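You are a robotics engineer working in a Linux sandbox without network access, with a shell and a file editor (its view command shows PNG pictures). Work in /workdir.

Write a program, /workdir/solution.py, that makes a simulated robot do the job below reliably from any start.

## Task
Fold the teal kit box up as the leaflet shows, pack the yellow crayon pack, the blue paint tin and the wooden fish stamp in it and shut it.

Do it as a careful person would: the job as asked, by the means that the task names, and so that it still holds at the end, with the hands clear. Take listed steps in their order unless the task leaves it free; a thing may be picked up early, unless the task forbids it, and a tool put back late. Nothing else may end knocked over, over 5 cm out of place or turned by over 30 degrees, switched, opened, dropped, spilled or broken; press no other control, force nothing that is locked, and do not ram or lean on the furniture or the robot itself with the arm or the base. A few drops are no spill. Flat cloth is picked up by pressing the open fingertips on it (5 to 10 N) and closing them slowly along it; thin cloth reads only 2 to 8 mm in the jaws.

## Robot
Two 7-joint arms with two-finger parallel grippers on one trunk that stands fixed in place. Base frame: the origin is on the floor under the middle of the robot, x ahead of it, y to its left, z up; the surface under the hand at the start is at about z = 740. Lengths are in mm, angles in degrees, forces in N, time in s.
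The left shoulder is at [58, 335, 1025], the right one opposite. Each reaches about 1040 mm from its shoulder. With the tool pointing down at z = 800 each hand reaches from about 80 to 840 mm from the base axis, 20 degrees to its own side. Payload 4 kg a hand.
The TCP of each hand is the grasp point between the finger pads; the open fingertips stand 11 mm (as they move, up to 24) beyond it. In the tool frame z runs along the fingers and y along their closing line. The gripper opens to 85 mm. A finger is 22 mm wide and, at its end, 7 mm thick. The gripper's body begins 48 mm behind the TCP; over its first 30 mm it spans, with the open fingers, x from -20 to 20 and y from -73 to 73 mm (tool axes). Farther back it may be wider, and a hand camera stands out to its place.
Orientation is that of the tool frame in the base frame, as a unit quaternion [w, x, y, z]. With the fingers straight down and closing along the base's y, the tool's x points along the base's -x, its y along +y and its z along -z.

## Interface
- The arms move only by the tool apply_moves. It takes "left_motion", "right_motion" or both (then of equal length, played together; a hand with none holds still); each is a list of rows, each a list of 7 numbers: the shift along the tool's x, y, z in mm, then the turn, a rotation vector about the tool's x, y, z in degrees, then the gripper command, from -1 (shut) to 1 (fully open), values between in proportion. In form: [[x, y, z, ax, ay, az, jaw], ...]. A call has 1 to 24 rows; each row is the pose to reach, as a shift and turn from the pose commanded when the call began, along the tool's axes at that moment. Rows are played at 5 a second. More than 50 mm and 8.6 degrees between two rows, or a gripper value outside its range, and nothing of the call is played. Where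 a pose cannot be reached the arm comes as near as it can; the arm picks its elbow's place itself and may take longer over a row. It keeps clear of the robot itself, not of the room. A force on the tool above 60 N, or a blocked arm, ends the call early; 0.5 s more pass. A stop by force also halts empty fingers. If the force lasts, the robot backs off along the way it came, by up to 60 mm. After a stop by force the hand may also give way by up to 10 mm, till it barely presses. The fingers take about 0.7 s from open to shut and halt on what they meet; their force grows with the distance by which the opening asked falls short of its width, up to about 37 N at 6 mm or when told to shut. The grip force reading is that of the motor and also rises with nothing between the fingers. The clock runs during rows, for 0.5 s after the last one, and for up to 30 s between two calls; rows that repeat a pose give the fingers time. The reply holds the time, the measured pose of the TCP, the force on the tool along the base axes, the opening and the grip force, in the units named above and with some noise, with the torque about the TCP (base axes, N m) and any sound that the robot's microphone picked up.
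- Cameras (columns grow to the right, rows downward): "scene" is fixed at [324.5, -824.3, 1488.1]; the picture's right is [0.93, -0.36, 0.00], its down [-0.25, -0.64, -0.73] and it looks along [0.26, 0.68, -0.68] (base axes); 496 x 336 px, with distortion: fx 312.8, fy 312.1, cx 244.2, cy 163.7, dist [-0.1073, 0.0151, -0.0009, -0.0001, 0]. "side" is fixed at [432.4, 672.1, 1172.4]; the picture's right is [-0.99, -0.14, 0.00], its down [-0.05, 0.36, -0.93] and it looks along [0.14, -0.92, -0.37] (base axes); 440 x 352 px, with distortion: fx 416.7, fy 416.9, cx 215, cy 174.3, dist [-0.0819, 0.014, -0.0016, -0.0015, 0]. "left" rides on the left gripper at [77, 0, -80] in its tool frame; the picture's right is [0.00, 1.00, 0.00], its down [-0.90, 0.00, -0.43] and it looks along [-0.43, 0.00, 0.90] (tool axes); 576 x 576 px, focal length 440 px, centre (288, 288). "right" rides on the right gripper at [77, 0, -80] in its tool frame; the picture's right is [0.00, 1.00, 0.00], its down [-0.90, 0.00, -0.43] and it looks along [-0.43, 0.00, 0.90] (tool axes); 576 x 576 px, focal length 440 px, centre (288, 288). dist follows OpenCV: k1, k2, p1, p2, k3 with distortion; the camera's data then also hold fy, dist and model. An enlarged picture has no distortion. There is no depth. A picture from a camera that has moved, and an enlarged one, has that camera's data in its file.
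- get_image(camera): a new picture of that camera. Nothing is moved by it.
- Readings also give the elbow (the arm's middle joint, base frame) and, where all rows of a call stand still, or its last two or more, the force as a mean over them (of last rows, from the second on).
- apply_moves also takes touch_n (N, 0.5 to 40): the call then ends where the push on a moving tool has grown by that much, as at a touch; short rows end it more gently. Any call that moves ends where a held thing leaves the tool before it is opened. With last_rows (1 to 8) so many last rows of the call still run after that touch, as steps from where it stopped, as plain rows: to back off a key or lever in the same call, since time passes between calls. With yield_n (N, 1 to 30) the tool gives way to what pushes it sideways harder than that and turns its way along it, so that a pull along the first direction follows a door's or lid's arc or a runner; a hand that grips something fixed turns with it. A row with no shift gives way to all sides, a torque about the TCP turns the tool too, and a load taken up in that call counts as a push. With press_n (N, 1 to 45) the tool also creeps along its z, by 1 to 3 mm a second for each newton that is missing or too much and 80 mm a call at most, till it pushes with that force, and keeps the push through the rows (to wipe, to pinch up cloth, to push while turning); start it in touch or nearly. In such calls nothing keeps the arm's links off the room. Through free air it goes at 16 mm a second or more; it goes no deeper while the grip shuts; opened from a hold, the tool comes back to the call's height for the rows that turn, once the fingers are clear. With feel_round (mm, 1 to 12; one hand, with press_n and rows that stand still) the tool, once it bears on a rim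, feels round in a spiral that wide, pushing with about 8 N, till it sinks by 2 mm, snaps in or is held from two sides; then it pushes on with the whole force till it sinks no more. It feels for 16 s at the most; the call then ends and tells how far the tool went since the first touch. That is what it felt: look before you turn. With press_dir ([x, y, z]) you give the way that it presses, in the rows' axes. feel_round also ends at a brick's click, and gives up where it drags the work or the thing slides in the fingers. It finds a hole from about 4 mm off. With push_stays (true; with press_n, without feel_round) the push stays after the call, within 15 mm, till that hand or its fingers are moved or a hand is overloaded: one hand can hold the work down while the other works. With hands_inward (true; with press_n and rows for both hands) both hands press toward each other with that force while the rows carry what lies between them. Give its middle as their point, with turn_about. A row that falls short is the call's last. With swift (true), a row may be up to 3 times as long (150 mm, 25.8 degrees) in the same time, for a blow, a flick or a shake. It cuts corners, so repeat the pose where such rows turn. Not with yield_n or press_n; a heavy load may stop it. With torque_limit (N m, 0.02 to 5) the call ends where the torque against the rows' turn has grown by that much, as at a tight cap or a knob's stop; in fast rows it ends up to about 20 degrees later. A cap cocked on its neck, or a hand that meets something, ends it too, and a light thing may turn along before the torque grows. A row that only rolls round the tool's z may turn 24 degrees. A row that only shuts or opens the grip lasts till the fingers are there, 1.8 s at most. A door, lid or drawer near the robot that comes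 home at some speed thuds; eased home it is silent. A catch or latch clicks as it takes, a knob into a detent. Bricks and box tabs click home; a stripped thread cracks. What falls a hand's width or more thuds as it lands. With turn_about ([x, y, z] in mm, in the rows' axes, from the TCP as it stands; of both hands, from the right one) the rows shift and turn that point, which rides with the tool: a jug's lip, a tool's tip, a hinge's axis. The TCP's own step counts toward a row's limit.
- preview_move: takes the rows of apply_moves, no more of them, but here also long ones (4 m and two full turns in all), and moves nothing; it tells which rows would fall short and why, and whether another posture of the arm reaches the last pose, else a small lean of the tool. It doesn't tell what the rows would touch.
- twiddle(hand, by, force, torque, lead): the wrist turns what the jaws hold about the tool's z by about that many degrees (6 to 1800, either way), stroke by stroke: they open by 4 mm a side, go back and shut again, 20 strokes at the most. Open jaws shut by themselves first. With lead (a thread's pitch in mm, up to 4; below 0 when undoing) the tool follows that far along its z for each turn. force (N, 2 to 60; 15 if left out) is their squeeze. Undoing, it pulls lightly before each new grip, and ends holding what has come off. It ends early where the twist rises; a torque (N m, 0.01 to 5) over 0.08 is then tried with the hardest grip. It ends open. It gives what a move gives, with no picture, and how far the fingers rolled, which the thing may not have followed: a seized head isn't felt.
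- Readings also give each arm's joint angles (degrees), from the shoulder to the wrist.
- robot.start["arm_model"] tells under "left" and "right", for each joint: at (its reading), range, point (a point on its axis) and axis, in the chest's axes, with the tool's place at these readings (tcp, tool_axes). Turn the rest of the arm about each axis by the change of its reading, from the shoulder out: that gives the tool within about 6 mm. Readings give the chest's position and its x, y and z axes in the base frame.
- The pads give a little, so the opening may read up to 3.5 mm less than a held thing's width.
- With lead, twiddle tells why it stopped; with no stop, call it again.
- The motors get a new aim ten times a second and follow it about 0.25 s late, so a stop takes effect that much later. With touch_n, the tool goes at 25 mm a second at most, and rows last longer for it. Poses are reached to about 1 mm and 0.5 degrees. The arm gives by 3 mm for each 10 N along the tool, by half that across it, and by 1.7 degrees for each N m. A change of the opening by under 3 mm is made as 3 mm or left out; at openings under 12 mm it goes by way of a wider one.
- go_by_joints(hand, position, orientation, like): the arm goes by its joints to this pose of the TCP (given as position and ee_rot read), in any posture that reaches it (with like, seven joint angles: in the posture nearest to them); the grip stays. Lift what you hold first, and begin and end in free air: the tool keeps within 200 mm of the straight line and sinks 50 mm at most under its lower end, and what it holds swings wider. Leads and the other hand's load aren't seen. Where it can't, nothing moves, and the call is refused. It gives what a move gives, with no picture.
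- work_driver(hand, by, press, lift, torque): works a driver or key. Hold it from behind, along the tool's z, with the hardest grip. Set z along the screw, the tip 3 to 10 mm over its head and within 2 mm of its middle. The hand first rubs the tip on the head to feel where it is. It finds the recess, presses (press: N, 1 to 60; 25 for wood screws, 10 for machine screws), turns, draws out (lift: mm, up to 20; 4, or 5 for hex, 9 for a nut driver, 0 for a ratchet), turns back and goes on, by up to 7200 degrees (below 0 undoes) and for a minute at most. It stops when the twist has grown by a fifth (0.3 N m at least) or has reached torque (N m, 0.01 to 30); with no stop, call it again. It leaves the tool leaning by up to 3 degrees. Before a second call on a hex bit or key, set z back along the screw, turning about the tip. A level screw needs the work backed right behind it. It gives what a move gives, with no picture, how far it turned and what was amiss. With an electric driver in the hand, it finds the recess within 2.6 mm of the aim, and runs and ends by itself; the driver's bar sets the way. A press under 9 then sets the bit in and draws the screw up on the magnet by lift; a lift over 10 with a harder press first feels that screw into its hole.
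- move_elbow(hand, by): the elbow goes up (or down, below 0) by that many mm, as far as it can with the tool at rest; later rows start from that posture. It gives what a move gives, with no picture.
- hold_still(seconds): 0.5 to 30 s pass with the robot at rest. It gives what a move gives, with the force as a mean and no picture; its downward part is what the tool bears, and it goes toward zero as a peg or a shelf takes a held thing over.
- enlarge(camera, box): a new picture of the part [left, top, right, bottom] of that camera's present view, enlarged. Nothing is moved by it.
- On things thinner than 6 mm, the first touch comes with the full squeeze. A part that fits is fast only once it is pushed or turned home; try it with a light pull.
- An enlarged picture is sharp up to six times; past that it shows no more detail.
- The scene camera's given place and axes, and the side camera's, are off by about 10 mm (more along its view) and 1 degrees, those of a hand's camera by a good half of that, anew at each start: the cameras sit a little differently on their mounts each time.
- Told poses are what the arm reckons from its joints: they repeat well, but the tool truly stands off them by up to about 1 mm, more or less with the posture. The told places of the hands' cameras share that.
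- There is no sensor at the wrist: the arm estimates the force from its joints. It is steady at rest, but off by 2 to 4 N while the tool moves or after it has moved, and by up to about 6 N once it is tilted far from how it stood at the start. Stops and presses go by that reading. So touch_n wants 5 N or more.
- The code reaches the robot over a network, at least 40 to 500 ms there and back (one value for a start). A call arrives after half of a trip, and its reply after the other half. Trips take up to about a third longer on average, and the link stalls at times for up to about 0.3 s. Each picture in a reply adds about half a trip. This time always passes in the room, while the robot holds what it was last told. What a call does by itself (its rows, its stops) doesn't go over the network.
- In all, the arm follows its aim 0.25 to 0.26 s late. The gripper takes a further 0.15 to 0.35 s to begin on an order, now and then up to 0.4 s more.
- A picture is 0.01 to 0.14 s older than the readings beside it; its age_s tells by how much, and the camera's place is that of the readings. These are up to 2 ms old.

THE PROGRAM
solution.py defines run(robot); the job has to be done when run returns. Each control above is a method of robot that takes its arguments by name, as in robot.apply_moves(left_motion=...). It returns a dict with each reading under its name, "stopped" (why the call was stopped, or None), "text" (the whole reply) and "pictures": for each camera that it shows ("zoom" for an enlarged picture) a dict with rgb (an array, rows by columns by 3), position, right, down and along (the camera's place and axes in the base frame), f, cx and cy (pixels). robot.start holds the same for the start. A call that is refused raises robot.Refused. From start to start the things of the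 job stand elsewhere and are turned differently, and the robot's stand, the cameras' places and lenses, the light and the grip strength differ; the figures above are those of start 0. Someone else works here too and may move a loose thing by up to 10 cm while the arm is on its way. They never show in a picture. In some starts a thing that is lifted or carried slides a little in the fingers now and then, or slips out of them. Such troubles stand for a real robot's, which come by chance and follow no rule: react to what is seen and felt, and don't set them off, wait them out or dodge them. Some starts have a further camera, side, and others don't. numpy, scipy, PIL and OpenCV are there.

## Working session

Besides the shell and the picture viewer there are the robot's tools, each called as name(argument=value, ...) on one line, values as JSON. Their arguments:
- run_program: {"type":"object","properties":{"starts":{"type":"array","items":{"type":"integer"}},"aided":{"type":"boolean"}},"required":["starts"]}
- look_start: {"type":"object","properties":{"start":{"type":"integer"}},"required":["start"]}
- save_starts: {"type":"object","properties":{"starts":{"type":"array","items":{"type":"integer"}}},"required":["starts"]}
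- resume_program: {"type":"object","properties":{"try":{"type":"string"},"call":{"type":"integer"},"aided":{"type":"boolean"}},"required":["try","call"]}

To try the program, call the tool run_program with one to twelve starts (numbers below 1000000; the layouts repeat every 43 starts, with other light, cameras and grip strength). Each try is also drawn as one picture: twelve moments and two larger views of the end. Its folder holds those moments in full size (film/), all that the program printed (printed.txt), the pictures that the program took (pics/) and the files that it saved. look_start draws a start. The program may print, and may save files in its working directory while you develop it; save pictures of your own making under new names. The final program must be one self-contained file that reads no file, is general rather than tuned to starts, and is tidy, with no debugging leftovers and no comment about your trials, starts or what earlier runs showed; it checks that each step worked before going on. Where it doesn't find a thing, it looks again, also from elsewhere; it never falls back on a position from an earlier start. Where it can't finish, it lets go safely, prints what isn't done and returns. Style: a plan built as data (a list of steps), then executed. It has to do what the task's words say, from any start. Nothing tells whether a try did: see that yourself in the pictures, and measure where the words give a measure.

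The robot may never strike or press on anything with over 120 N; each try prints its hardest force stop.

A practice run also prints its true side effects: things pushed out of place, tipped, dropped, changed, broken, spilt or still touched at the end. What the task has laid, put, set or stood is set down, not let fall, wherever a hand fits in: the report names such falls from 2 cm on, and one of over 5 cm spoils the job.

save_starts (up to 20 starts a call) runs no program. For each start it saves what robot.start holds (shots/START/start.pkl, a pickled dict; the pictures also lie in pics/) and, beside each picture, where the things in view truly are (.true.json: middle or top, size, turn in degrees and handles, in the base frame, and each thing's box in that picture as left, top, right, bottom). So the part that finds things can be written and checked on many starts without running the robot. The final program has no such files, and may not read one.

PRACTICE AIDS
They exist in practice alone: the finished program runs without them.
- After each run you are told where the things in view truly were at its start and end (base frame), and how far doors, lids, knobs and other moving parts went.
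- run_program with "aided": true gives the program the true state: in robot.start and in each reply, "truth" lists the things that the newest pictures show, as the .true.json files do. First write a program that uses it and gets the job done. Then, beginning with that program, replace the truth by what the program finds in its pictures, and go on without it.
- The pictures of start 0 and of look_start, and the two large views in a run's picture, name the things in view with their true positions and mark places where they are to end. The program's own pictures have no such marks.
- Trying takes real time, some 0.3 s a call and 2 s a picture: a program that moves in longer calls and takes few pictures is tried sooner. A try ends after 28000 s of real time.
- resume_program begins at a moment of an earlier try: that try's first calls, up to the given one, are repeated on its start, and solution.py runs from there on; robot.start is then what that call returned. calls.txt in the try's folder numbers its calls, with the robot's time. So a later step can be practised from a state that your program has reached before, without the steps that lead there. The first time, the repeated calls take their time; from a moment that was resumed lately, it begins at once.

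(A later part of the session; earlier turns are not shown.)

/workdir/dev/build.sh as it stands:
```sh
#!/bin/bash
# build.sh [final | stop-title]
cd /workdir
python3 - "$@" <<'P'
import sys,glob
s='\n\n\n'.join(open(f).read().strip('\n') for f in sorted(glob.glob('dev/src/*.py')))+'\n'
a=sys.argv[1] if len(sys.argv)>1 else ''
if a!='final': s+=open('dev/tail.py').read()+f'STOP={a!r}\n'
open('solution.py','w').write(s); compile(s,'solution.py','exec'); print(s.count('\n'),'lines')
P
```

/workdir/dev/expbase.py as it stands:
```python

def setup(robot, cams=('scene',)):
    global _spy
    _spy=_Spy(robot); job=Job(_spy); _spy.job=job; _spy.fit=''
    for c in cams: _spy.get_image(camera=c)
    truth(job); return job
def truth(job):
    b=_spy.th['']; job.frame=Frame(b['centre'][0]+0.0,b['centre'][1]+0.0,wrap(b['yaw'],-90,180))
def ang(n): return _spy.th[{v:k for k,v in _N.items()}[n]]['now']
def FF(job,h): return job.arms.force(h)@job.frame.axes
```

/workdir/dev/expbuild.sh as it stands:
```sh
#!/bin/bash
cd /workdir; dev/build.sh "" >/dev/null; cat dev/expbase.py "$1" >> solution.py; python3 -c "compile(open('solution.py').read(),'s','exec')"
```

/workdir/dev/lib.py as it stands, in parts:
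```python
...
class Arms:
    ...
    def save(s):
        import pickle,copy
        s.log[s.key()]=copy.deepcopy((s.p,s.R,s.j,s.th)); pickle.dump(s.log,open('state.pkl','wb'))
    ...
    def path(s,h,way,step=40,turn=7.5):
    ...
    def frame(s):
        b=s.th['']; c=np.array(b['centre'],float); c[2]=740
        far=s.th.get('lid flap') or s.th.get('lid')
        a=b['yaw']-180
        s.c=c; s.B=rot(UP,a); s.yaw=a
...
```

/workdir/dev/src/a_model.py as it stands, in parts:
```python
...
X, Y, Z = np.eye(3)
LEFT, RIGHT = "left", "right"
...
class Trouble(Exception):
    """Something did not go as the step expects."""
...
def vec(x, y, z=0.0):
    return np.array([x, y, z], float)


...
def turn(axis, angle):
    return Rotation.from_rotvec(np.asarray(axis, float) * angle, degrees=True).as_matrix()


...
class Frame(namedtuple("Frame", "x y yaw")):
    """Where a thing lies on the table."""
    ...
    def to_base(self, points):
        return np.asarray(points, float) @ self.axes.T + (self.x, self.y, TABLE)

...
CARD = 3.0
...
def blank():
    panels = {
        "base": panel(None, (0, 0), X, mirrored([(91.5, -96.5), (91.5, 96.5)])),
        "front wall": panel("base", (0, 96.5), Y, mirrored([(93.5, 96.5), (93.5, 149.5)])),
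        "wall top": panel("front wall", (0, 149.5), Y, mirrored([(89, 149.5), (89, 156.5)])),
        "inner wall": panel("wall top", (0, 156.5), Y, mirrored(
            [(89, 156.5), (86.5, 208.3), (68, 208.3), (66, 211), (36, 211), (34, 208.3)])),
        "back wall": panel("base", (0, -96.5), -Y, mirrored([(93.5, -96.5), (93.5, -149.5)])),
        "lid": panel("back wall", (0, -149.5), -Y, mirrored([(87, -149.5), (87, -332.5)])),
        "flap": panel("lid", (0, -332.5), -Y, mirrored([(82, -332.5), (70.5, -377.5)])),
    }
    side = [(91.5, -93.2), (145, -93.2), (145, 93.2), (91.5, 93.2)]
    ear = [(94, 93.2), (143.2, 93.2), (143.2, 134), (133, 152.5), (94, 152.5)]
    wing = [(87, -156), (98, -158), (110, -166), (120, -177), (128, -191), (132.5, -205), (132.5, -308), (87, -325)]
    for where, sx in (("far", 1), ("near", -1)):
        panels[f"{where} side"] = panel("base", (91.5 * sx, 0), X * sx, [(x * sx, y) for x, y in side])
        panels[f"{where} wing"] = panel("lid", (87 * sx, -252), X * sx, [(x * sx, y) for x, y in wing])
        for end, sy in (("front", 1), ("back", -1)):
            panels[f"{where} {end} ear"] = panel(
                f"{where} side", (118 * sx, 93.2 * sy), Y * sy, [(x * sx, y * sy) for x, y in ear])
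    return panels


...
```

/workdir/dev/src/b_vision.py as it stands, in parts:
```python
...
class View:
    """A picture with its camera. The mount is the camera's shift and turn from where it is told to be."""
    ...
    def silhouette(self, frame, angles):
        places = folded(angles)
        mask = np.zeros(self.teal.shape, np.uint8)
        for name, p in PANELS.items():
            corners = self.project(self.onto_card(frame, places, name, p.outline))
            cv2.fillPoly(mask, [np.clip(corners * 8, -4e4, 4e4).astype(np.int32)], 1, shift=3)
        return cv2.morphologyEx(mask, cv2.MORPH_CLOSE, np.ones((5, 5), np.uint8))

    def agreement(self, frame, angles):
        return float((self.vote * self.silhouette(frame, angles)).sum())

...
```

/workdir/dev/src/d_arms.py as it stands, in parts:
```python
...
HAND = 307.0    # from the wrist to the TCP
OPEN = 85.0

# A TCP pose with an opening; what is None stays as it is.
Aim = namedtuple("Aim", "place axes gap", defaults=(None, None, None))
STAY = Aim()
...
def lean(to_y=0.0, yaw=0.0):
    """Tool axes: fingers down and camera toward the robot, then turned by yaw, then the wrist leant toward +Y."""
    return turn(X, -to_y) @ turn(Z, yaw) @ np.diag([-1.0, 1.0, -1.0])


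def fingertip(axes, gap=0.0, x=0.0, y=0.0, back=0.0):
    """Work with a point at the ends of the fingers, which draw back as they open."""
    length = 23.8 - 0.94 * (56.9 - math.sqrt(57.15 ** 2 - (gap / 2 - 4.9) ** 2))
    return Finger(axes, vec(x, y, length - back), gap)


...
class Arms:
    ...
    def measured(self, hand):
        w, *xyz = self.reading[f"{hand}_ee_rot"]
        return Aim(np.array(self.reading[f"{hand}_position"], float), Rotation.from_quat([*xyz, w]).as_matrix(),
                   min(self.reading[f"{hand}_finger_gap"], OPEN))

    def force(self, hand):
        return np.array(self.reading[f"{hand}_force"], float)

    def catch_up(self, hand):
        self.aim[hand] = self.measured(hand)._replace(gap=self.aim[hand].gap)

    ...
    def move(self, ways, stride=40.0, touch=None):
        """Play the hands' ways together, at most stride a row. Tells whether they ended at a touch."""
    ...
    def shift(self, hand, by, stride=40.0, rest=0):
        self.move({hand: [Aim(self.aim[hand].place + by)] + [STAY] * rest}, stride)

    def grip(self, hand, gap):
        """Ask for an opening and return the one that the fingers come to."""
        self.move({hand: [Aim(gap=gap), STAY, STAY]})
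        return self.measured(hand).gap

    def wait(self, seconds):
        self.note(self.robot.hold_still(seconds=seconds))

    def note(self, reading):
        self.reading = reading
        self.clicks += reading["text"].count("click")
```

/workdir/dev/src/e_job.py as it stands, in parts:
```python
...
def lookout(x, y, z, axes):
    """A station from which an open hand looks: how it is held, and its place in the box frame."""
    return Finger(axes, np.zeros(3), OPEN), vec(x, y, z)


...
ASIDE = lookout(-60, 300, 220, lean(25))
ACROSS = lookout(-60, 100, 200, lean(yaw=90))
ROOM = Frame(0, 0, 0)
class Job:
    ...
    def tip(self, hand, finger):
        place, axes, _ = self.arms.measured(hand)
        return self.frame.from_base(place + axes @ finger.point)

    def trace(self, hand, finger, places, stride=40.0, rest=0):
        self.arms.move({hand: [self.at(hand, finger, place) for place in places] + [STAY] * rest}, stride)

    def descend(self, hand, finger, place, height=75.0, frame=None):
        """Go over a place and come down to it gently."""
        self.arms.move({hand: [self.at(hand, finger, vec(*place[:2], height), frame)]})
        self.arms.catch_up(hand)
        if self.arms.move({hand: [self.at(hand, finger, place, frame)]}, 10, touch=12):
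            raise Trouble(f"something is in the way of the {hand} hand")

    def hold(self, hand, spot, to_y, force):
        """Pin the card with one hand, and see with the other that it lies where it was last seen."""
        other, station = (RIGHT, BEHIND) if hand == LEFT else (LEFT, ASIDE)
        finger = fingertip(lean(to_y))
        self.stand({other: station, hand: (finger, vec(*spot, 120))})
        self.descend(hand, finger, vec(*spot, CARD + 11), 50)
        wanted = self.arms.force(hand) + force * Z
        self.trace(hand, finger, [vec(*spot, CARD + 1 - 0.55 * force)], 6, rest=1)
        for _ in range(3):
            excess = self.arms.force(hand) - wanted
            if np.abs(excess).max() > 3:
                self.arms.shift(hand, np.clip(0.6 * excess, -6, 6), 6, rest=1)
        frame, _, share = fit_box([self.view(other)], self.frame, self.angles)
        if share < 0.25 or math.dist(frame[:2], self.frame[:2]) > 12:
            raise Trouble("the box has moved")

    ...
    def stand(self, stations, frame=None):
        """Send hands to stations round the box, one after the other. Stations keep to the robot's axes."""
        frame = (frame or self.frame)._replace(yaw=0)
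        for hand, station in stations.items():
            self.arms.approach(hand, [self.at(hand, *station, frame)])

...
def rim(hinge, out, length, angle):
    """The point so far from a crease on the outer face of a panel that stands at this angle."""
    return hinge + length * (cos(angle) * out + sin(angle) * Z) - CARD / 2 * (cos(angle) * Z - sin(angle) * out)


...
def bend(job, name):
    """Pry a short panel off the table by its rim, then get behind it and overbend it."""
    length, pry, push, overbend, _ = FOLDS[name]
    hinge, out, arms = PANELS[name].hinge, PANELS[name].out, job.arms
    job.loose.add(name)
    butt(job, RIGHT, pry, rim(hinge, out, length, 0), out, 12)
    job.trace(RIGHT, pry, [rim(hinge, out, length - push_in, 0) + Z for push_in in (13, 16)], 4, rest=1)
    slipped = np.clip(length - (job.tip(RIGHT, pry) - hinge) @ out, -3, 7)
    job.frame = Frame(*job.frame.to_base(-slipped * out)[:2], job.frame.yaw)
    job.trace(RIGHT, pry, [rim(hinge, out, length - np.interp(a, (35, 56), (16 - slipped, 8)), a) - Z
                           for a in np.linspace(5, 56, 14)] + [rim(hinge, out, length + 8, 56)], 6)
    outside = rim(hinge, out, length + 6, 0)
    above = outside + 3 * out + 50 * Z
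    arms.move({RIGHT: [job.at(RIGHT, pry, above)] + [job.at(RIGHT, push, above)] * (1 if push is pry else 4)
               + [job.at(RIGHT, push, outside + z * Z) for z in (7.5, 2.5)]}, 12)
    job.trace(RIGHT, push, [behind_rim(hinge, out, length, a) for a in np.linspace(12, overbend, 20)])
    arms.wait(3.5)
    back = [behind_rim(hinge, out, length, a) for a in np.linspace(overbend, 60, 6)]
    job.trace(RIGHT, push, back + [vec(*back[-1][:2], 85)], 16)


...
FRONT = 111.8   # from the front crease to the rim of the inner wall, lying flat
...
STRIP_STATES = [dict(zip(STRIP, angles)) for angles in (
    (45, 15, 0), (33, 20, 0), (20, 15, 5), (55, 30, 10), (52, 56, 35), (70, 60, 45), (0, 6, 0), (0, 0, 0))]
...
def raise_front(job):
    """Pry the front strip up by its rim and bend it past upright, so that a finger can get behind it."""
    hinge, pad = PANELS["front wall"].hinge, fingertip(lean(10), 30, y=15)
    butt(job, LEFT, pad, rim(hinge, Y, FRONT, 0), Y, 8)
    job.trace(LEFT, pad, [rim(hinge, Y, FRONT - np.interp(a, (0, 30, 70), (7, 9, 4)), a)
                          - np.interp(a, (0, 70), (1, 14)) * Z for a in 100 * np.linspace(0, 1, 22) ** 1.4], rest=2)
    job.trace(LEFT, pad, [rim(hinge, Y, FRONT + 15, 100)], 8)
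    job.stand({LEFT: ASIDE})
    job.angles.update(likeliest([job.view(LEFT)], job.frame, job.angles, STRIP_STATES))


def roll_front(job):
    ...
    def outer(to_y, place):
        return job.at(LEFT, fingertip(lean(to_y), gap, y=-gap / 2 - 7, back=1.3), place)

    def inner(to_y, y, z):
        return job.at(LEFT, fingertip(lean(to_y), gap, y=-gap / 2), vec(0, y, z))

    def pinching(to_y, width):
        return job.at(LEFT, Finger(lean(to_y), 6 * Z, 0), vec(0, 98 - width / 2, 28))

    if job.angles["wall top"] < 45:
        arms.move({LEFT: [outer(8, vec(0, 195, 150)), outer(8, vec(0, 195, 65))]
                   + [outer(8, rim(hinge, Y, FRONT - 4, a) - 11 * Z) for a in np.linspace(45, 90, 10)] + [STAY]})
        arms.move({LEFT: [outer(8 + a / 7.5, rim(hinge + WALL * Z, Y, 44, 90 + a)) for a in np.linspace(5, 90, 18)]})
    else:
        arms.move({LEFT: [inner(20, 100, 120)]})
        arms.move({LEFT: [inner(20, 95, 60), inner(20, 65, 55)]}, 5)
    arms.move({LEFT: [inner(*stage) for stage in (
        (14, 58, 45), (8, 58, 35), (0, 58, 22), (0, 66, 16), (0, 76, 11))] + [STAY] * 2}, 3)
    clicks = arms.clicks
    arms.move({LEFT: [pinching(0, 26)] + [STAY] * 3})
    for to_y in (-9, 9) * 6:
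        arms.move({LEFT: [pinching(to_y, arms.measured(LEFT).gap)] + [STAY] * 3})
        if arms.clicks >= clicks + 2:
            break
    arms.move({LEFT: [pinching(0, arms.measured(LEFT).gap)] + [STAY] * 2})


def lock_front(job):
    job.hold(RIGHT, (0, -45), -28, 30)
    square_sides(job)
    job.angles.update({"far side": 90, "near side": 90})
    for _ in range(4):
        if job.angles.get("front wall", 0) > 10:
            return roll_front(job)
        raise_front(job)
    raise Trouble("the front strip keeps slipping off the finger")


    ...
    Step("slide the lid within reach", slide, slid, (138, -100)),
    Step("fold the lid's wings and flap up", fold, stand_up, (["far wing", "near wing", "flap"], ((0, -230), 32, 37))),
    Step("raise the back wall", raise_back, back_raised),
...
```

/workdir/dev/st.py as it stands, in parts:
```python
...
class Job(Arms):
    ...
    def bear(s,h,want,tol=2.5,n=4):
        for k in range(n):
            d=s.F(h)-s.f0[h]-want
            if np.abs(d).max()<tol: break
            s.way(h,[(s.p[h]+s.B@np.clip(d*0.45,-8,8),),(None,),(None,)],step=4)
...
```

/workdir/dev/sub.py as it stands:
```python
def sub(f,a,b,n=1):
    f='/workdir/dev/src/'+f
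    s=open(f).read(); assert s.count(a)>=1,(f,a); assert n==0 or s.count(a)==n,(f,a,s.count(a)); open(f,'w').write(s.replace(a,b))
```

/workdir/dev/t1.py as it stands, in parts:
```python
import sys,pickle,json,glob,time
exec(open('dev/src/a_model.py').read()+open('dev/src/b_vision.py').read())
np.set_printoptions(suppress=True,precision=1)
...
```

```bash
cd /workdir; for s in 1 37; do echo "-- $s"; sed -n '/lock its tabs #1/,/slide the lid/p' runs/048_start$s/moves.txt | sed -n '/\[16[12]\]/,$p' | grep -v "pic \|square_sides\|hold:\|stand:" | cut -c1-215 | sed 's/lock_front:86[0-9]>//' | head -$((s==1?16:13)); done; grep -h "roll the front" runs/048_start{1,37}/printed.txt | cut -c1-140
```

```text
-- 1
[161] 364 raise_front:825  l:[ -0.2  62.1 129.7] F[ 1.2  0.  -1.4] g30 h0=43 h1=11 h2=1 box[-0.8  0.4] 0.1
[164] 370 roll_front:848  l:[ -0.9 122.  112.2] F[ 2.1 -0.7 -0.1] g42  box[-0.8  0.4] 0.1
[165] 375 roll_front:849  l:[-1.2 85.8 46.8] F[ 0.3 -0.8 -1.2] g42 h0=37 box[-0.8  0.4] 0.1
[166] 380 roll_front:850  l:[-0.7 97.6 10.8] F[ 0.5 -2.2  1.6] g42 h0=17 box[-0.8  0.4] 0.1
[167] 382 roll_front:853  l:[-0.8 86.3  9.8] F[ 1.6 -0.3 -1.1] g0 h0=31 box[-0.8  0.4] 0.1
[168] 383 roll_front:855  l:[  1.5 102.2  10.4] F[ 1.8 -1.   0. ] g0  box[-0.8  0.4] 0.1
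[169] 385 roll_front:855  l:[-1.3 96.6  9.9] F[ 0.8 -0.1 -1. ] g0  box[-0.8  0.4] 0.1
[170] 387 roll_front:855  l:[  0.7 101.7   9.8] F[ 0.1  1.1 -0.7] g0  box[-1.8  0.4] 0.1
[171] 389 roll_front:855  l:[-0.6 96.3  9.8] F[ 0.  -1.2 -0.2] g0  box[-1.8  0.4] 0.1
[172] 391 roll_front:855  l:[  1.1 101.9   9.7] F[ 0.5  0.2 -0.2] g0  box[-1.8  0.4] 0.1
[173] 393 roll_front:855  l:[-1.1 96.5  9.7] F[ 1.3 -1.1 -0.7] g0  box[-1.8  0.4] 0.1
[174] 395 roll_front:855  l:[  1.1 102.    9.9] F[ 2.1 -0.4 -0.8] g0  box[-1.8  0.4] 0.1
[175] 397 roll_front:855  l:[-0.9 96.4 10.1] F[ 1.4 -0.7 -0.8] g0  box[-1.8  0.4] 0.1
[176] 399 roll_front:855  l:[  0.9 102.    9.9] F[ 0.6 -0.3 -0.3] g0  box[-1.8  0.4] 0.1
[177] 401 roll_front:855  l:[-0.7 96.2 10.3] F[ 2.   0.2 -0.6] g0  box[-1.8  0.4] 0.1
[178] 403 roll_front:855  l:[  1.  102.   10.4] F[ 1.2  1.8 -0.2] g0  box[-1.8  0.4] 0.1
-- 37
[161] 339 raise_front:825  l:[ -0.4  61.6 128.7] F[ 0.3 -0.1 -1. ] g30 h0=43 h2=2 h1=13 box[-1.4  3.3] 0.2
[164] 344 roll_front:848  l:[ -0.2 119.8 114.4] F[-0.9 -0.1 -1. ] g42  box[-1.4  3.3] 0.2
[165] 350 roll_front:849  l:[-0.3 83.6 48.6] F[-1.7 -1.  -1.2] g42 h0=37 box[-1.4  3.3] 0.2
[166] 354 roll_front:850  l:[-0.2 96.  12.5] F[-1.4 -0.8  1.8] g42 h0=23 box[-1.4  3.3] 0.2
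[167] 356 roll_front:853  l:[ 0.1 84.  11.3] F[-2.1 -0.1 -0.1] g0 h0=32 box[-1.4  3.3] 0.2
[168] 357 roll_front:855  l:[ 0.1 99.6 11.6] F[-0.2 -0.2  1.1] g0  box[-1.4  3.3] 0.2
[169] 359 roll_front:855  l:[-0.  94.1 11.8] F[ 0.5 -0.3 -1. ] g0  box[-1.4  3.3] 0.2
[170] 361 roll_front:855  l:[ -0.2 100.   11.3] F[-1.2  0.6 -0.5] g0  box[-1.4  3.3] 0.2
[171] 363 roll_front:855  l:[-0.2 94.5 11.8] F[ 0.9 -0.4 -0.5] g0  box[-1.4  3.3] 0.2
[172] 365 roll_front:855  l:[ -0.1 100.1  11.4] F[ 0.1 -0.3  0.6] g0  box[-1.4  3.3] 0.2
[173] 366 roll_front:855  l:[-0.2 94.  11.6] F[-1.4  0.3 -0.4] g0  box[-1.4  3.3] 0.2
[174] 368 roll_front:855  l:[ -0. 100.  11.] F[-2.8 -1.4  1.2] g0  box[-1.4  3.3] 0.2
[175] 370 roll_front:855  l:[ 0.2 94.3 11.2] F[ 0.  -0.6 -1.3] g0  box[-1.4  3.3] 0.2
[216] t=482 roll the front wall in and lock its tabs x2 ok | share 0.87 [ 563.1 -246.5   -1.2] err[ 2.1 -0.4] -0.2 est:  | nS=91 nFE=90 h0=9
[251] t=524 roll the front wall in and lock its tabs x3 ok | share 0.83 [ 560.5 -110.3   -1.3] err[ 1.6 -3.3] -0.3 est:  | nS=90 nBE=92 nFE=
```

```bash
cd /workdir; grep -A2 "raise_front:825" runs/048_start37/moves.txt | cut -c1-90 | tail -2; ls runs/048_start37/pics | sed -n '1,3p'; ls runs/048_start37/pics | grep -c png; ls runs/048_start37/pics | grep "^16[0-9]"; for s in 0 13 22; do grep -c "raise_front:825" runs/048_start$s/moves.txt; done; cat dev/mont.py
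```

```text
[162] 342 lock_front:868>raise_front:826>stand:581>approach:484  l:[-67.5 294.4 209.5] F[ 
[163] 342 lock_front:868>raise_front:827>view:584 pic left
000_left.json
000_left.png
000_right.json
56
165_right.json
165_right.png
166_left.json
166_left.png
2
2
2
import sys,glob
from PIL import Image, ImageDraw
# usage: mont.py out cols size files...
out,cols,size=sys.argv[1],int(sys.argv[2]),int(sys.argv[3]); fs=sys.argv[4:]
rot=False
if fs[0]=='-r': rot=True; fs=fs[1:]
ims=[Image.open(f).convert('RGB') for f in fs]
ims=[i.resize((size,int(size*i.height/i.width)),Image.LANCZOS) for i in ims]
if rot: ims=[i.rotate(180) for i in ims]
h=max(i.height for i in ims)
W=Image.new('RGB',(size*cols,h*((len(ims)+cols-1)//cols)))
for k,(i,f) in enumerate(zip(ims,fs)):
    ImageDraw.Draw(i).text((3,3),f.split('/')[-1],fill=(255,255,0))
    W.paste(i,(size*(k%cols),h*(k//cols)))
W.save(out)
```

```bash
cd /workdir; ls runs/048_start37/pics | grep png | tr '\n' ' ' | cut -c1-900; echo; grep "raise_front:827" runs/048_start37/moves.txt | cut -c1-60; for s in 0 13 22; do grep "raise_front:82[25]" runs/048_start$s/moves.txt | grep -v "descend\|butt:704"| cut -c1-140; done
```

```text
000_left.png 000_right.png 000_scene.png 000_side.png 001_scene.png 002_left.png 003_right.png 007_right.png 008_left.png 012_right.png 013_left.png 025_right.png 045_right.png 046_left.png 066_left.png 078_right.png 079_left.png 089_right.png 108_right.png 109_left.png 119_right.png 137_right.png 138_left.png 147_left.png 165_right.png 166_left.png 174_left.png 190_left.png 199_left.png 223_right.png 224_left.png 232_left.png 264_right.png 265_left.png 273_left.png 294_right.png 295_left.png 297_left.png 300_right.png 301_left.png 314_right.png 315_left.png 318_right.png 319_left.png 332_right.png 333_left.png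 336_right.png 337_left.png 350_right.png 351_left.png 354_right.png 355_left.png 367_right.png 368_left.png 372_right.png 373_left.png 

[155] 323 lock_front:868>raise_front:827>view:584 pic left
[163] 342 lock_front:868>raise_front:827>view:584 pic left
[176] 439 lock_front:868>raise_front:822>butt:707  l:[  1.8 192.9   3. ] F[-4.2 12.2  9.9] g31  box[-1.3  0.9] -0.0
[178] 446 lock_front:868>raise_front:825  l:[  0.8  60.  129.4] F[-4.3  1.3 -1.3] g30  box[-1.3  0.9] -0.0
[184] 460 lock_front:868>raise_front:822>butt:707  l:[  1.8 191.8   3.1] F[-3.6  9.2  9. ] g32  box[-1.3  0.9] -0.0
[186] 468 lock_front:868>raise_front:825  l:[  0.8  60.7 129.7] F[-1.7  1.8  0.9] g30 h0=44 h1=11 h2=1 box[-1.3  0.9] -0.0
[141] 309 lock_front:868>raise_front:822>butt:707  l:[  3.  193.    3.9] F[-1.9 12.3  9.5] g31  box[-0.9  1.4] 0.2
[143] 316 lock_front:868>raise_front:825  l:[  1.2  61.3 129.5] F[ 1.   0.8 -1. ] g30  box[-0.9  1.4] 0.2
[149] 328 lock_front:868>raise_front:822>butt:707  l:[  0.9 191.9   4.1] F[-2.2 13.  12.6] g32  box[-0.9  1.4] 0.2
[151] 335 lock_front:868>raise_front:825  l:[ -0.9  60.3 128.2] F[ 1.   1.  -1.3] g30 h0=37 h1=19 h2=1 box[-0.9  1.4] 0.2
[144] 332 lock_front:868>raise_front:822>butt:707  l:[  2.  192.7   3.4] F[-0.7 11.2  9.9] g32  box[-0.1  1.3] 0.2
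[146] 339 lock_front:868>raise_front:825  l:[  1.3  60.5 129.1] F[-0.5  0.9 -0.2] g30  box[-0.1  1.3] 0.2
[152] 352 lock_front:868>raise_front:822>butt:707  l:[  2.1 192.1   3.1] F[-0.8 10.1 10.3] g32  box[-0.1  1.3] 0.2
[154] 360 lock_front:868>raise_front:825  l:[  0.9  61.3 127.5] F[-0.1  1.4  0.7] g30 h0=43 h1=12 h2=1 box[-0.1  1.3] 0.2
```

```bash
cd /workdir; cat > dev/v1.py <<'E'
import sys,json,glob; sys.path.insert(0,'.')
import numpy as np, cv2, solution as S
from PIL import Image
def load(p):
    d=json.load(open(p[:-4]+'.json')); d=d.get('camera_data',d)
    d={k:(np.array(v) if isinstance(v,list) else v) for k,v in d.items()}; d['rgb']=np.array(Image.open(p).convert('RGB')); return d
def mounts(run):
    l=[x for x in open(f'runs/{run}/moves.txt') if 'mounts' in x][0].split('mounts')[1]
    r,le=eval(l,{'array':np.array}); return {'right':r,'left':le}
def view(run,name): 
    cam=name.split('_')[1]; return S.View(load(f'runs/{run}/pics/{name}.png'),cam,mounts(run).get(cam,np.zeros(6)))
def overlay(v,frame,angles,col,im=None):
    im=v.picture['rgb'].copy() if im is None else im
    c,_=cv2.findContours(v.silhouette(frame,angles),cv2.RETR_LIST,cv2.CHAIN_APPROX_NONE); cv2.drawContours(im,c,-1,col,1); return im
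if __name__=='__main__':
    v=view('048_start37','199_left'); f=S.Frame(560.3,-109.4,-1.2)
    A={'near side':90,'far side':90,**{k:90 for k in S.PANELS if 'ear' in k.split()[-1]}}
    for st in S.STRIP_STATES: print(list(st.values()),v.agreement(f,{**A,**st}))
    im=overlay(v,f,{**A,**S.STRIP_STATES[0]},(255,0,0)); im=overlay(v,f,{**A,**S.STRIP_STATES[4]},(255,255,0),im)
    Image.fromarray(np.hstack([im,np.dstack([(v.vote*127+128).astype(np.uint8)]*3)])[:400]).save('dev/m.png')
E
cat runs/048_start37/pics/199_left.json | cut -c1-400; python3 dev/v1.py
```

```text
{"position": [421.3, 224.6, 1032.3], "right": [-0.0031, 0.907, -0.4212], "down": [0.9005, 0.1857, 0.3931], "along": [0.4348, -0.378, -0.8173], "f": 440.4, "cx": 288.0, "cy": 288.0, "age_s": 0.102}
[45, 15, 0] 28726.0
[33, 20, 0] 29458.0
[20, 15, 5] 28058.0
[55, 30, 10] 28412.0
[52, 56, 35] 29045.0
[70, 60, 45] 29917.0
[0, 6, 0] 17351.0
[0, 0, 0] 16598.0
```

View /workdir/dev/m.png

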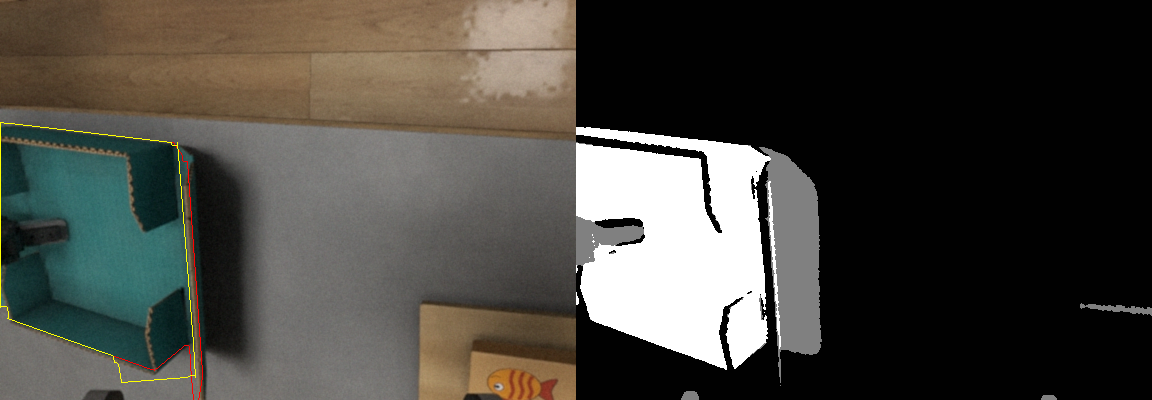

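```bash
cd /workdir; cat > dev/x1.py <<'E'
def run(robot):
    job=setup(robot); arms=job.arms
    arms.aim[LEFT]=arms.aim[LEFT]._replace(gap=0)
    hf=fingertip(lean(32))
    def say(n): print(n,f"t{_spy.t:.0f}",job.tip(LEFT,hf),FF(job,LEFT),arms.reading['left_joint angles'],[l for l in arms.reading['text'].split('\n') if not l.startswith(('t:','left_','right_','chest','stops so'))])
    down=(-Z@arms.aim[LEFT].axes).tolist()
    for n in (12,12):
        arms.note(_spy.apply_moves(left_motion=[[0,0,0,0,0,0,-1]]*n,press_n=38,press_dir=down,push_stays=True)); say('press')
    arms.wait(2); say('wait')
    arms.shift(RIGHT,-20*Z); say('right moved')
    arms.catch_up(LEFT); arms.shift(LEFT,10*Z,4); say('up'); arms.catch_up(LEFT)
    for l,yaw,tilt in ((15,0,0),(45,0,0),(32,90,0),(32,0,-20),(32,0,15)):
        hf=fingertip(turn(Y,tilt)@lean(l,yaw),x=11 if yaw else 0,y=0)
        if yaw: hf=fingertip(lean(l,yaw),x=-11)
        try:
            job.trace(LEFT,hf,[vec(0,-230,60)]); job.descend(LEFT,hf,vec(0,-230,14),40)
            f0=FF(job,LEFT)
            job.trace(LEFT,hf,[vec(0,-230,-20)],6,rest=2); print(l,yaw,tilt,job.tip(LEFT,hf),FF(job,LEFT)-f0,arms.reading['left_joint angles'])
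            job.trace(LEFT,hf,[vec(0,-230,10)],6)
        except Trouble as e: print(l,yaw,tilt,e)
E
dev/expbuild.sh dev/x1.py
```

```text
(no output)
```

resume_program(try="048_start13", call=184, aided=true)

```text
start 13: the program ran to its end; ended at 464 s after 31 calls; force stops 0; side effects: none; picture: runs/049_start13/film.png
truly, at the start (base frame, mm): teal kit box middle [559.0, -250.0, 741.0], turned -167.0 degrees; yellow crayon pack middle [622.0, 91.0, 757.0], turned -73.0 degrees; teal kit box inside top [560.0, -252.0, 743.0], turned -167.0 degrees; blue paint tin middle [540.0, 65.0, 757.0], turned -73.0 degrees; wooden fish stamp middle [461.0, 41.0, 758.0], turned -73.0 degrees; teal kit box right side middle [444.0, -276.0, 741.0], turned to 0.0 degrees (shut 90.0, open 0.0); teal kit box right front ear middle [417.0, -156.0, 741.0], turned to -0.0 degrees (shut 90.0, open 0.0); teal kit box front wall middle [532.0, -130.0, 741.0], turned to -0.0 degrees (shut 90.0, open 0.0); teal kit box right back ear middle [471.0, -395.0, 741.0], turned to 0.0 degrees (shut 90.0, open 0.0); teal kit box wall top middle [526.0, -101.0, 741.0], turned to -0.0 degrees (shut 90.0, open 0.0); teal kit box back wall middle [586.0, -370.0, 741.0], turned to -0.0 degrees (shut 90.0, open 0.0); teal kit box inner wall middle [519.0, -72.0, 741.0], turned to -0.0 degrees (shut 90.0, open 0.0); teal kit box left side middle [675.0, -224.0, 741.0], turned to 0.0 degrees (shut 90.0, open 0.0); teal kit box left front ear middle [648.0, -105.0, 741.0], turned to -0.0 degrees (shut 90.0, open 0.0); goods board middle [540.0, 65.0, 744.0], turned -73.0 degrees; teal kit box left back ear middle [701.0, -344.0, 741.0], turned to 0.0 degrees (shut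 90.0, open 0.0)
truly, at the end (base frame, mm): teal kit box middle [503.0, -192.0, 741.0], turned 180.0 degrees; yellow crayon pack middle [622.0, 91.0, 757.0], turned -73.0 degrees; teal kit box inside top [503.0, -194.0, 743.0], turned 180.0 degrees; blue paint tin middle [540.0, 65.0, 757.0], turned -73.0 degrees; wooden fish stamp middle [461.0, 41.0, 758.0], turned -73.0 degrees; teal kit box lid middle [503.0, -433.0, 741.0], turned to -0.0 degrees (shut 90.0, open 0.0); teal kit box back wall middle [503.0, -315.0, 741.0], turned to -0.0 degrees (shut 90.0, open 0.0); teal kit box right lid wing middle [395.0, -436.0, 742.0], turned to 0.2 degrees (shut 90.0, open 0.0); teal kit box right back ear middle [441.0, -284.0, 768.0], turned to 92.6 degrees (shut 90.0, open 0.0); teal kit box left back ear middle [566.0, -284.0, 769.0], turned to 92.6 degrees (shut 90.0, open 0.0); teal kit box left lid wing middle [610.0, -437.0, 742.0], turned to 0.2 degrees (shut 90.0, open 0.0); teal kit box lid flap middle [502.0, -547.0, 742.0], turned to 0.1 degrees (shut 90.0, open 0.0); teal kit box right side middle [412.0, -192.0, 768.0], turned to 90.2 degrees (shut 90.0, open 0.0); teal kit box left side middle [595.0, -192.0, 768.0], turned to 88.9 degrees (shut 90.0, open 0.0); teal kit box inner wall middle [503.0, -102.0, 769.0], turned to 98.0 degrees (shut 90.0, open 0.0); teal kit box wall top middle [503.0, -98.0, 795.0], turned to 81.1 degrees (shut 90.0, open 0.0)
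truly, parts that move: teal kit box right side turns from 90 (shut) to 0 (open) degrees: 0 at the start, 0 to 157.9 on the way, 90.2 at the end; teal kit box right front ear turns from 90 (shut) to 0 (open) degrees: -0 at the start, -68.4 to 162.4 on the way, 89.6 at the end; teal kit box front wall turns from 90 (shut) to 0 (open) degrees: -0 at the start, -0 to 90.6 on the way, 89.5 at the end; teal kit box right back ear turns from 90 (shut) to 0 (open) degrees: 0 at the start, -68.3 to 161.4 on the way, 92.6 at the end; teal kit box wall top turns from 90 (shut) to 0 (open) degrees: -0 at the start, -0 to 97.9 on the way, 81.1 at the end; teal kit box back wall turns from 90 (shut) to 0 (open) degrees: -0 at the start, -0.1 to 0.3 on the way, -0 at the end; teal kit box inner wall turns from 90 (shut) to 0 (open) degrees: -0 at the start, -1.6 to 109.4 on the way, 98 at the end; teal kit box left side turns from 90 (shut) to 0 (open) degrees: 0 at the start, 0 to 156.8 on the way, 88.9 at the end
    [2] 405   l:[   4.4 -238.1    5.8] F[-0.7  2.8  0.1] g0 nBE=93 fBE=93 nS=90 fS=89 h2=98 h1=81 box[ 4. -7.] 0.0 TEXT['stopped in row 12 (left hand): the arm was blocked (hand on something outside); the commanded pose is now the measured one']
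press t405 [   4.4 -238.1    5.8] [-0.7  2.8  0.1] [43.9, 78.1, -32.6, 35.1, 12.2, 43.1, 129.3] ["left joints allow a turn about the tool's z of: [50.0, -330.0]", 'stopped in row 12 (left hand): the arm was blocked (hand on something outside); the commanded pose is now the measured one']
    [3] 409   l:[   9.4 -245.5    6. ] F[-0.4  2.1  1.9] g0  box[  8. -14.] 0.0 TEXT['stopped in row 12 (left hand): the arm was blocked (hand on something outside); the commanded pose is now the measured one']
press t409 [   9.4 -245.5    6. ] [-0.4  2.1  1.9] [43.5, 78.9, -33.7, 34.9, 12.1, 41.2, 130.6] ["left joints allow a turn about the tool's z of: [50.0, -330.0]", 'stopped in row 12 (left hand): the arm was blocked (hand on something outside); the commanded pose is now the measured one']
wait t412 [   9.7 -245.8    6. ] [-0.1  2.1  1.9] [43.5, 78.8, -33.6, 35.0, 12.1, 40.9, 130.5] []
right moved t413 [   9.7 -245.8    6. ] [-0.2  2.1  1.7] [43.5, 78.9, -33.6, 35.0, 12.1, 40.9, 130.5] ["right joints allow a turn about the tool's z of: [360.0, -40.0]"]
up t415 [  10.3 -245.6   15.2] [ 0.7  0.7 -2.4] [43.6, 78.2, -33.6, 34.5, 12.1, 42.0, 130.2] ["left joints allow a turn about the tool's z of: [50.0, -330.0]"]
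15 0 0 [   2.6 -234.6    7.9] [-4.1 11.4 27.9] [63.6, 75.4, -6.8, 32.6, 28.6, 48.7, 104.8]
45 0 0 [   1.6 -232.9    6.9] [-6.6 10.1 24.8] [33.2, 78.7, -44.8, 53.5, 16.1, 22.3, 134.8]
32 90 0 [   1.7 -233.1    3.3] [-6.2  8.  20.8] [48.8, 77.0, -15.1, 31.5, -8.7, 46.6, 45.8]
32 0 -20 [   2.8 -234.5    7.9] [-4.1  8.6 24.6] [53.7, 67.8, -12.0, 58.3, 23.5, 16.6, 111.0]
32 0 15 [   2.7 -234.4    4.6] [-4.9  7.9 21.9] [44.5, 78.7, -30.1, 32.5, 7.6, 46.3, 131.0]
```

```bash
cd /workdir/dev; python3 - <<'E'
from sub import sub
sub('a_model.py','(87 * sx, -252)','(87 * sx, -222)')
sub('e_job.py','((0, -230), 32, 37)','((0, -200), 32, 37)')
sub('e_job.py','''        self.trace(hand, finger, [vec(*spot, CARD + 1 - 0.55 * force)], 6, rest=1)
        for _ in range(3):
            excess = self.arms.force(hand) - wanted
            if np.abs(excess).max() > 3:
                self.arms.shift(hand, np.clip(0.6 * excess, -6, 6), 6, rest=1)
''','''        self.trace(hand, finger, [vec(*spot, CARD + 1 - 0.5 * force)], 6, rest=1)
        for _ in range(3):
            self.arms.bear(hand, wanted)
''')
sub('d_arms.py','''    def grip(self, hand, gap):''','''    def bear(self, hand, wanted):
        """Bring the force on a hand that stands on something nearer to the wanted one, by straining the arm."""
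        excess, place = self.force(hand) - wanted, self.measured(hand).place
        strain = self.aim[hand].place - place + np.clip(0.6 * excess, -7, 7)
        aim = place + strain * min(1.0, MOST_STRAIN / np.linalg.norm(strain))
        if math.dist(aim, self.aim[hand].place) > 1.8:
            self.move({hand: [Aim(aim), STAY]}, 6)

    def grip(self, hand, gap):''')
sub('d_arms.py','''OPEN = 85.0
''','''OPEN = 85.0
MOST_STRAIN = 31.0      # an arm that lags much farther behind its aim counts as blocked
''')
sub('e_job.py','''    job.trace(RIGHT, pry, [rim(hinge, out, length - push_in, 0) + Z for push_in in (13, 16)], 4, rest=1)
    slipped = np.clip(length - (job.tip(RIGHT, pry) - hinge) @ out, -3, 7)
    job.frame = Frame(*job.frame.to_base(-slipped * out)[:2], job.frame.yaw)
    job.trace(RIGHT, pry, [rim(hinge, out, length - np.interp(a, (35, 56), (16 - slipped, 8)), a) - Z
''','''    depth, lack = 13.0, 2.0
    while lack >= 2 and depth < 26:
        depth = min(depth + lack, 26)
        job.trace(RIGHT, pry, [rim(hinge, out, length - depth, 0) + 0.5 * Z], 3, rest=1)
        lack = 20 - arms.force(RIGHT) @ job.frame.axes @ out
    slipped = length - (job.tip(RIGHT, pry) - hinge) @ out
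    if depth - slipped < 5:
        raise Trouble(f"the finger rode up over the {name}")
    job.frame = Frame(*job.frame.to_base(-slipped * out)[:2], job.frame.yaw)
    job.trace(RIGHT, pry, [rim(hinge, out, length - np.interp(a, (35, 56), (depth - slipped, 8)), a) - Z
''')
sub('e_job.py','''    job.stand({LEFT: ASIDE})
    job.angles.update(likeliest''','''    job.stand({LEFT: AHEAD})
    job.angles.update(likeliest''')
sub('e_job.py','''ACROSS = ''','''AHEAD = lookout(-20, 195, 220, lean(20))
ACROSS = ''')
sub('e_job.py','''outer(8, vec(0, 195, 65))]
                   + [outer(8, rim(hinge, Y, FRONT - 4, a) - 11 * Z) for a in np.linspace(45, 90, 10)]''','''outer(8, vec(0, 200, 52))]
                   + [outer(8, rim(hinge, Y, FRONT - 4, a) - 11 * Z) for a in np.linspace(36, 90, 12)]''')
sub('e_job.py','outer(8, vec(0, 195, 150))','outer(8, vec(0, 200, 150))')
sub('e_job.py','''    arms.move({LEFT: [pinching(0, 26)] + [STAY] * 3})
''','''    arms.move({LEFT: [pinching(0, 26)] + [STAY] * 3})
    if arms.measured(LEFT).gap < 6:
        raise Trouble("the front strip was missed")
''')
sub('e_job.py','job.angles.get("front wall", 0) > 10:','job.angles.get("front wall", 0) > 25:')
sub('e_job.py','''    for _ in range(4):
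        if job.angles.get("front wall"''','''    for _ in range(5):
        if job.angles.get("front wall"''')
E
cd /workdir; sed -n '/raise the back wall #1/,$p' runs/048_start22/moves.txt | grep -v "pic \|stand:\|hold:\|clear:" | cut -c1-175 | sed -E 's/ box\[.*//; s/^\[([0-9]+)\] [0-9]+ /\1 /' | awk '/pack the paint/{skip=1} /pack the fish/{skip=0} !skip'
```

```text
== raise the back wall #1
   fit 1 share 0.69 [ 520.8 -116.2   -0.6] err[ 0.8 -0.2] 0.4 nS=90 nFE=90 nBE=90 fS=90 fFE=90 fBE=90 h0=90 h1=82 h2=98 FL=88 fW=86 nW=86
252 raise_back:896  r:[ -87.  -262.9  131.4] F[-1.7 -0.2  3.4] g40 
253 raise_back:898  r:[ -87.  -264.7   22.5] F[0.2 0.  1.7] g40 
254 raise_back:898>grip:492  r:[ -87.6 -263.5   21.2] F[-1.5 -0.   1.2] g3 nW=90
255 raise_back:900  r:[-87.8 -98.1 171.2] F[-1.2 -2.2 -9.8] g3 BW=85 LID=-4
256 raise_back:901>wait:496  l:[ 20.5 -31.3   3.5] F[ 0.1  1.8 26.8] g0 r:[-88.  -97.2 171.3] F[ -2.4  -1.2 -10.1] g3 
257 raise_back:902  r:[ -86.4 -213.3  125.6] F[ 1.   6.  -4.3] g3 BW=44
258 raise_back:903>grip:492  r:[ -86.3 -213.6  126.3] F[-0.5 -1.  -0.4] g30 BW=32 nW=85
259 raise_back:904  r:[ -87.5 -167.   186.7] F[-0.2 -0.8  0.3] g30 
   fit 2 share 0.87 [ 520.3 -118.3   -1. ] err[ 0.3 -1.3] 0.0 nS=90 nFE=90 nBE=90 fS=90 fFE=90 fBE=90 h0=90 h1=82 h2=98 FL=88 fW=86 nW=86 BW=32 LID=-1
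== pack the crayon pack #1
   find crayon pack [679.1 228.9  98.2] err [-0.9 -1.1  0.2] z757.0
268 pack:979>pick:944  l:[152.2 352.2 116.7] F[0.3 0.3 1.8] g85 
   find crayon pack [679.6 228.3  98.6] err [-0.4 -1.7  0.6] z757.0
270 pack:979>pick:951>descend:545  l:[152.4 351.3  70.3] F[0.4 0.8 0.5] g66 
271 pack:979>pick:951>descend:547  l:[153.5 349.4  15.9] F[0.3 0.2 0.4] g66 
272 pack:979>pick:952  l:[154.3 349.    8.3] F[0.1 0.9 1.7] g66 
273 pack:979>pick:953  l:[153.6 349.3  14.5] F[0.6 1.2 0.9] g66 
274 pack:979>pick:954>grip:492  l:[153.7 349.2  10.6] F[0.6 1.2 1.6] g48 
275 pack:981>carry:963  l:[153.1 348.7  76.3] F[1.2 0.4 0.3] g48 
276 pack:981>carry:964  l:[-30.9  26.1  74.7] F[1.2 1.1 1.1] g48 
277 pack:981>carry:967>descend:545  l:[-31.   26.3  74.5] F[0.8 0.2 0.7] g48 
278 pack:981>carry:967>descend:547  l:[-29.8  24.7  20.2] F[0.3 1.1 0.8] g48 
279 pack:981>carry:968  l:[-29.6  24.1   5.7] F[0.7 1.1 2.5] g48 
280 pack:981>carry:969>grip:492  l:[-29.5  24.1   7.7] F[1.4 1.  1.6] g58 
281 pack:981>carry:970  l:[-29.3  24.5  87.5] F[0.7 1.7 0.9] g58 
   fit 2 share 0.87 [ 520.4 -118.3   -1. ] err[ 0.4 -1.3] 0.0 nS=90 nFE=90 nBE=90 fS=90 fFE=90 fBE=90 h0=90 h1=82 h2=98 FL=88 fW=86 nW=86 BW=31 LID=1
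   find crayon pack [493.4 -94.6  -1.7] err [ 0.4 -0.6 -0.7] z752.0
== pack the fish stamp #1
   find fish stamp [512.2 204.5  98.3] err [-0.8 -0.5  0.3] z758.0
312 pack:979>pick:944  l:[-14.4 322.7 113.1] F[-0.1  0.7  0.8] g85 
   find fish stamp [510.4 203.8  98.2] err [-2.6 -1.2  0.2] z758.0
314 pack:979>pick:951>descend:545  l:[-15.8 321.9  70.5] F[-0.   0.6  1.7] g78 
315 pack:979>pick:951>descend:547  l:[-16.  322.3  15.6] F[0.5 0.6 1.5] g78 
316 pack:979>pick:952  l:[-15.8 321.9   8. ] F[0.3 1.1 2.3] g78 
317 pack:979>pick:953  l:[-15.9 322.3  13.9] F[-0.1  1.4 -0.3] g78 
318 pack:979>pick:954>grip:492  l:[-16.  322.4   8.9] F[ 0.2  1.2 -0.4] g60 
319 pack:981>carry:963  l:[-16.  322.9  76.9] F[0.1 1.1 0. ] g60 
320 pack:981>carry:964  l:[53.3 24.3 76.6] F[0.9 0.8 1.2] g60 
321 pack:981>carry:967>descend:545  l:[52.8 24.5 76.5] F[0.9 1.  0.7] g60 
322 pack:981>carry:967>descend:547  l:[51.9 24.9 20.8] F[0.7 0.8 1. ] g60 
323 pack:981>carry:968  l:[51.8 24.3  4.1] F[0.6 0.8 2.6] g60 
324 pack:981>carry:969>grip:492  l:[50.9 24.7  6.5] F[-0.1  0.5  1.5] g70 
325 pack:981>carry:970  l:[51.3 24.9 86.7] F[1.  1.5 0.6] g70 
   fit 2 share 0.85 [ 520.8 -118.4   -1. ] err[ 0.8 -1.4] 0.0 nS=90 nFE=90 nBE=90 fS=90 fFE=90 fBE=90 h0=90 h1=82 h2=98 FL=88 fW=86 nW=86 BW=28 LID=5
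   find fish stamp [575.3 -95.6  89.4] err [-0.7 -0.6  0.4] z753.0
== shut the lid #1
332 shut:1016>descend:545  l:[  0.1 118.1  76.2] F[1.8 0.9 1.5] g0 
333 shut:1016>descend:547  l:[ -0.2 118.   30. ] F[ 0.6 -0.3  1.3] g0 
334 shut:1017  l:[ -0.6 104.9  30.3] F[1.2 0.6 1.7] g0 
335 shut:1018  r:[  -1.7 -402.1  196.2] F[0.8 0.4 2.6] g0 
336 shut:1019>descend:545  r:[  -2.9 -392.6   70.9] F[-0.2 -1.3  2.6] g0 
337 shut:1019>descend:547  r:[  -1.5 -392.3   16.9] F[ 0.7 -0.3  2.4] g0 
338 shut:1020  r:[  -1.1 -347.8   10.7] F[-0.2 -0.4  2.4] g0 
339 shut:1023  r:[  -1.9 -240.2  157.9] F[ 1.  -1.  -0.2] g0 LID=1
340 shut:1023  r:[ -1.6 -86.3 157. ] F[-0.5 -2.  -0.8] g0 BW=90 LID=8
341 shut:1023  r:[ -2.    7.3 107.1] F[ 0.5 -1.1  1.1] g0 nW=88 LID=62 fW=87
342 shut:1025  l:[ -0.5 119.2 109.5] F[1.9 0.7 1.9] g0 
343 shut:1026  l:[ -0.6  89.9 118.3] F[ 0.9 -0.6  1.6] g0 
344 shut:1027  l:[ -0.1  77.1 111.8] F[2.  1.7 2.6] g0 FL=110
345 shut:1028  l:[ 0.1 87.  61.5] F[2.5 2.2 2.2] g0 r:[-1.6 22.1 77.4] F[-0.8 -2.4  4.9] g0 LID=81 FL=112
346 shut:1030  l:[ -1.  116.   71.2] F[ 0.8 -0.5  1.1] g0 FL=95
347 shut:1031  l:[ -0.6 185.8 141.8] F[ 1.7 -0.4  1.9] g0 
348 shut:1032  r:[-0.8 34.8 53.1] F[-1.4 -1.8  6.2] g0 LID=92 FL=89
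349 shut:1034>wait:496  l:[ -0.5 186.  141.7] F[ 1.4 -0.4  1.5] g0 r:[-0.5 35.  53.1] F[-0.8 -1.3  6. ] g0 
350 shut:1034>wait:496  l:[ -0.5 186.  141.7] F[1.6 0.  1.7] g0 r:[-0.4 35.1 53.2] F[-0.6 -1.1  5.8] g0 
351 shut:1034>wait:496  l:[ -0.5 186.  141.7] F[ 1.8 -0.1  1.5] g0 r:[-0.3 35.2 53.2] F[-0.4 -1.3  5.6] g0 h2=98
352 shut:1035  r:[-1.5 34.6 75.4] F[ 0.9  0.5 -0.5] g0 
354 is_shut:1040>wait:496  l:[ -0.4 186.  141.7] F[ 1.6 -0.1  1.3] g0 r:[ -1.   27.5 148.6] F[ 0.8 -1.   1.4] g0 
   fit 2 share 0.55 [ 520.2 -115.6   -1.2] err[ 0.2 -1.6] -0.2 nS=90 nFE=90 nBE=90 fS=90 fFE=90 fBE=90 h0=90 h1=82 h2=98 FL=88 fW=86 nW=86 BW=97 LID=87
```

```bash
cd /workdir; dev/build.sh ""; cat > dev/rep.sh <<'E'
#!/bin/bash
# rep.sh NNN : brief report of each try of a batch
cd /workdir
for d in runs/$1_start*; do echo "-- $d: $(grep -E '^\[[0-9]+\] t=' $d/printed.txt | cut -d'|' -f1 | grep -v 'x1 ok' | tr '\n' ';') $(tail -1 $d/printed.txt | cut -c1-20) pries=$(grep -c 'raise_front.*butt:[0-9]*>descend:[0-9]*  l' $d/moves.txt)"; grep -vE '^\[[0-9]+\] t=|^    \[|ALL DONE' $d/printed.txt | cut -c1-150 | sort | uniq -c; done
E
chmod +x dev/rep.sh
```

```text
1189 lines
```

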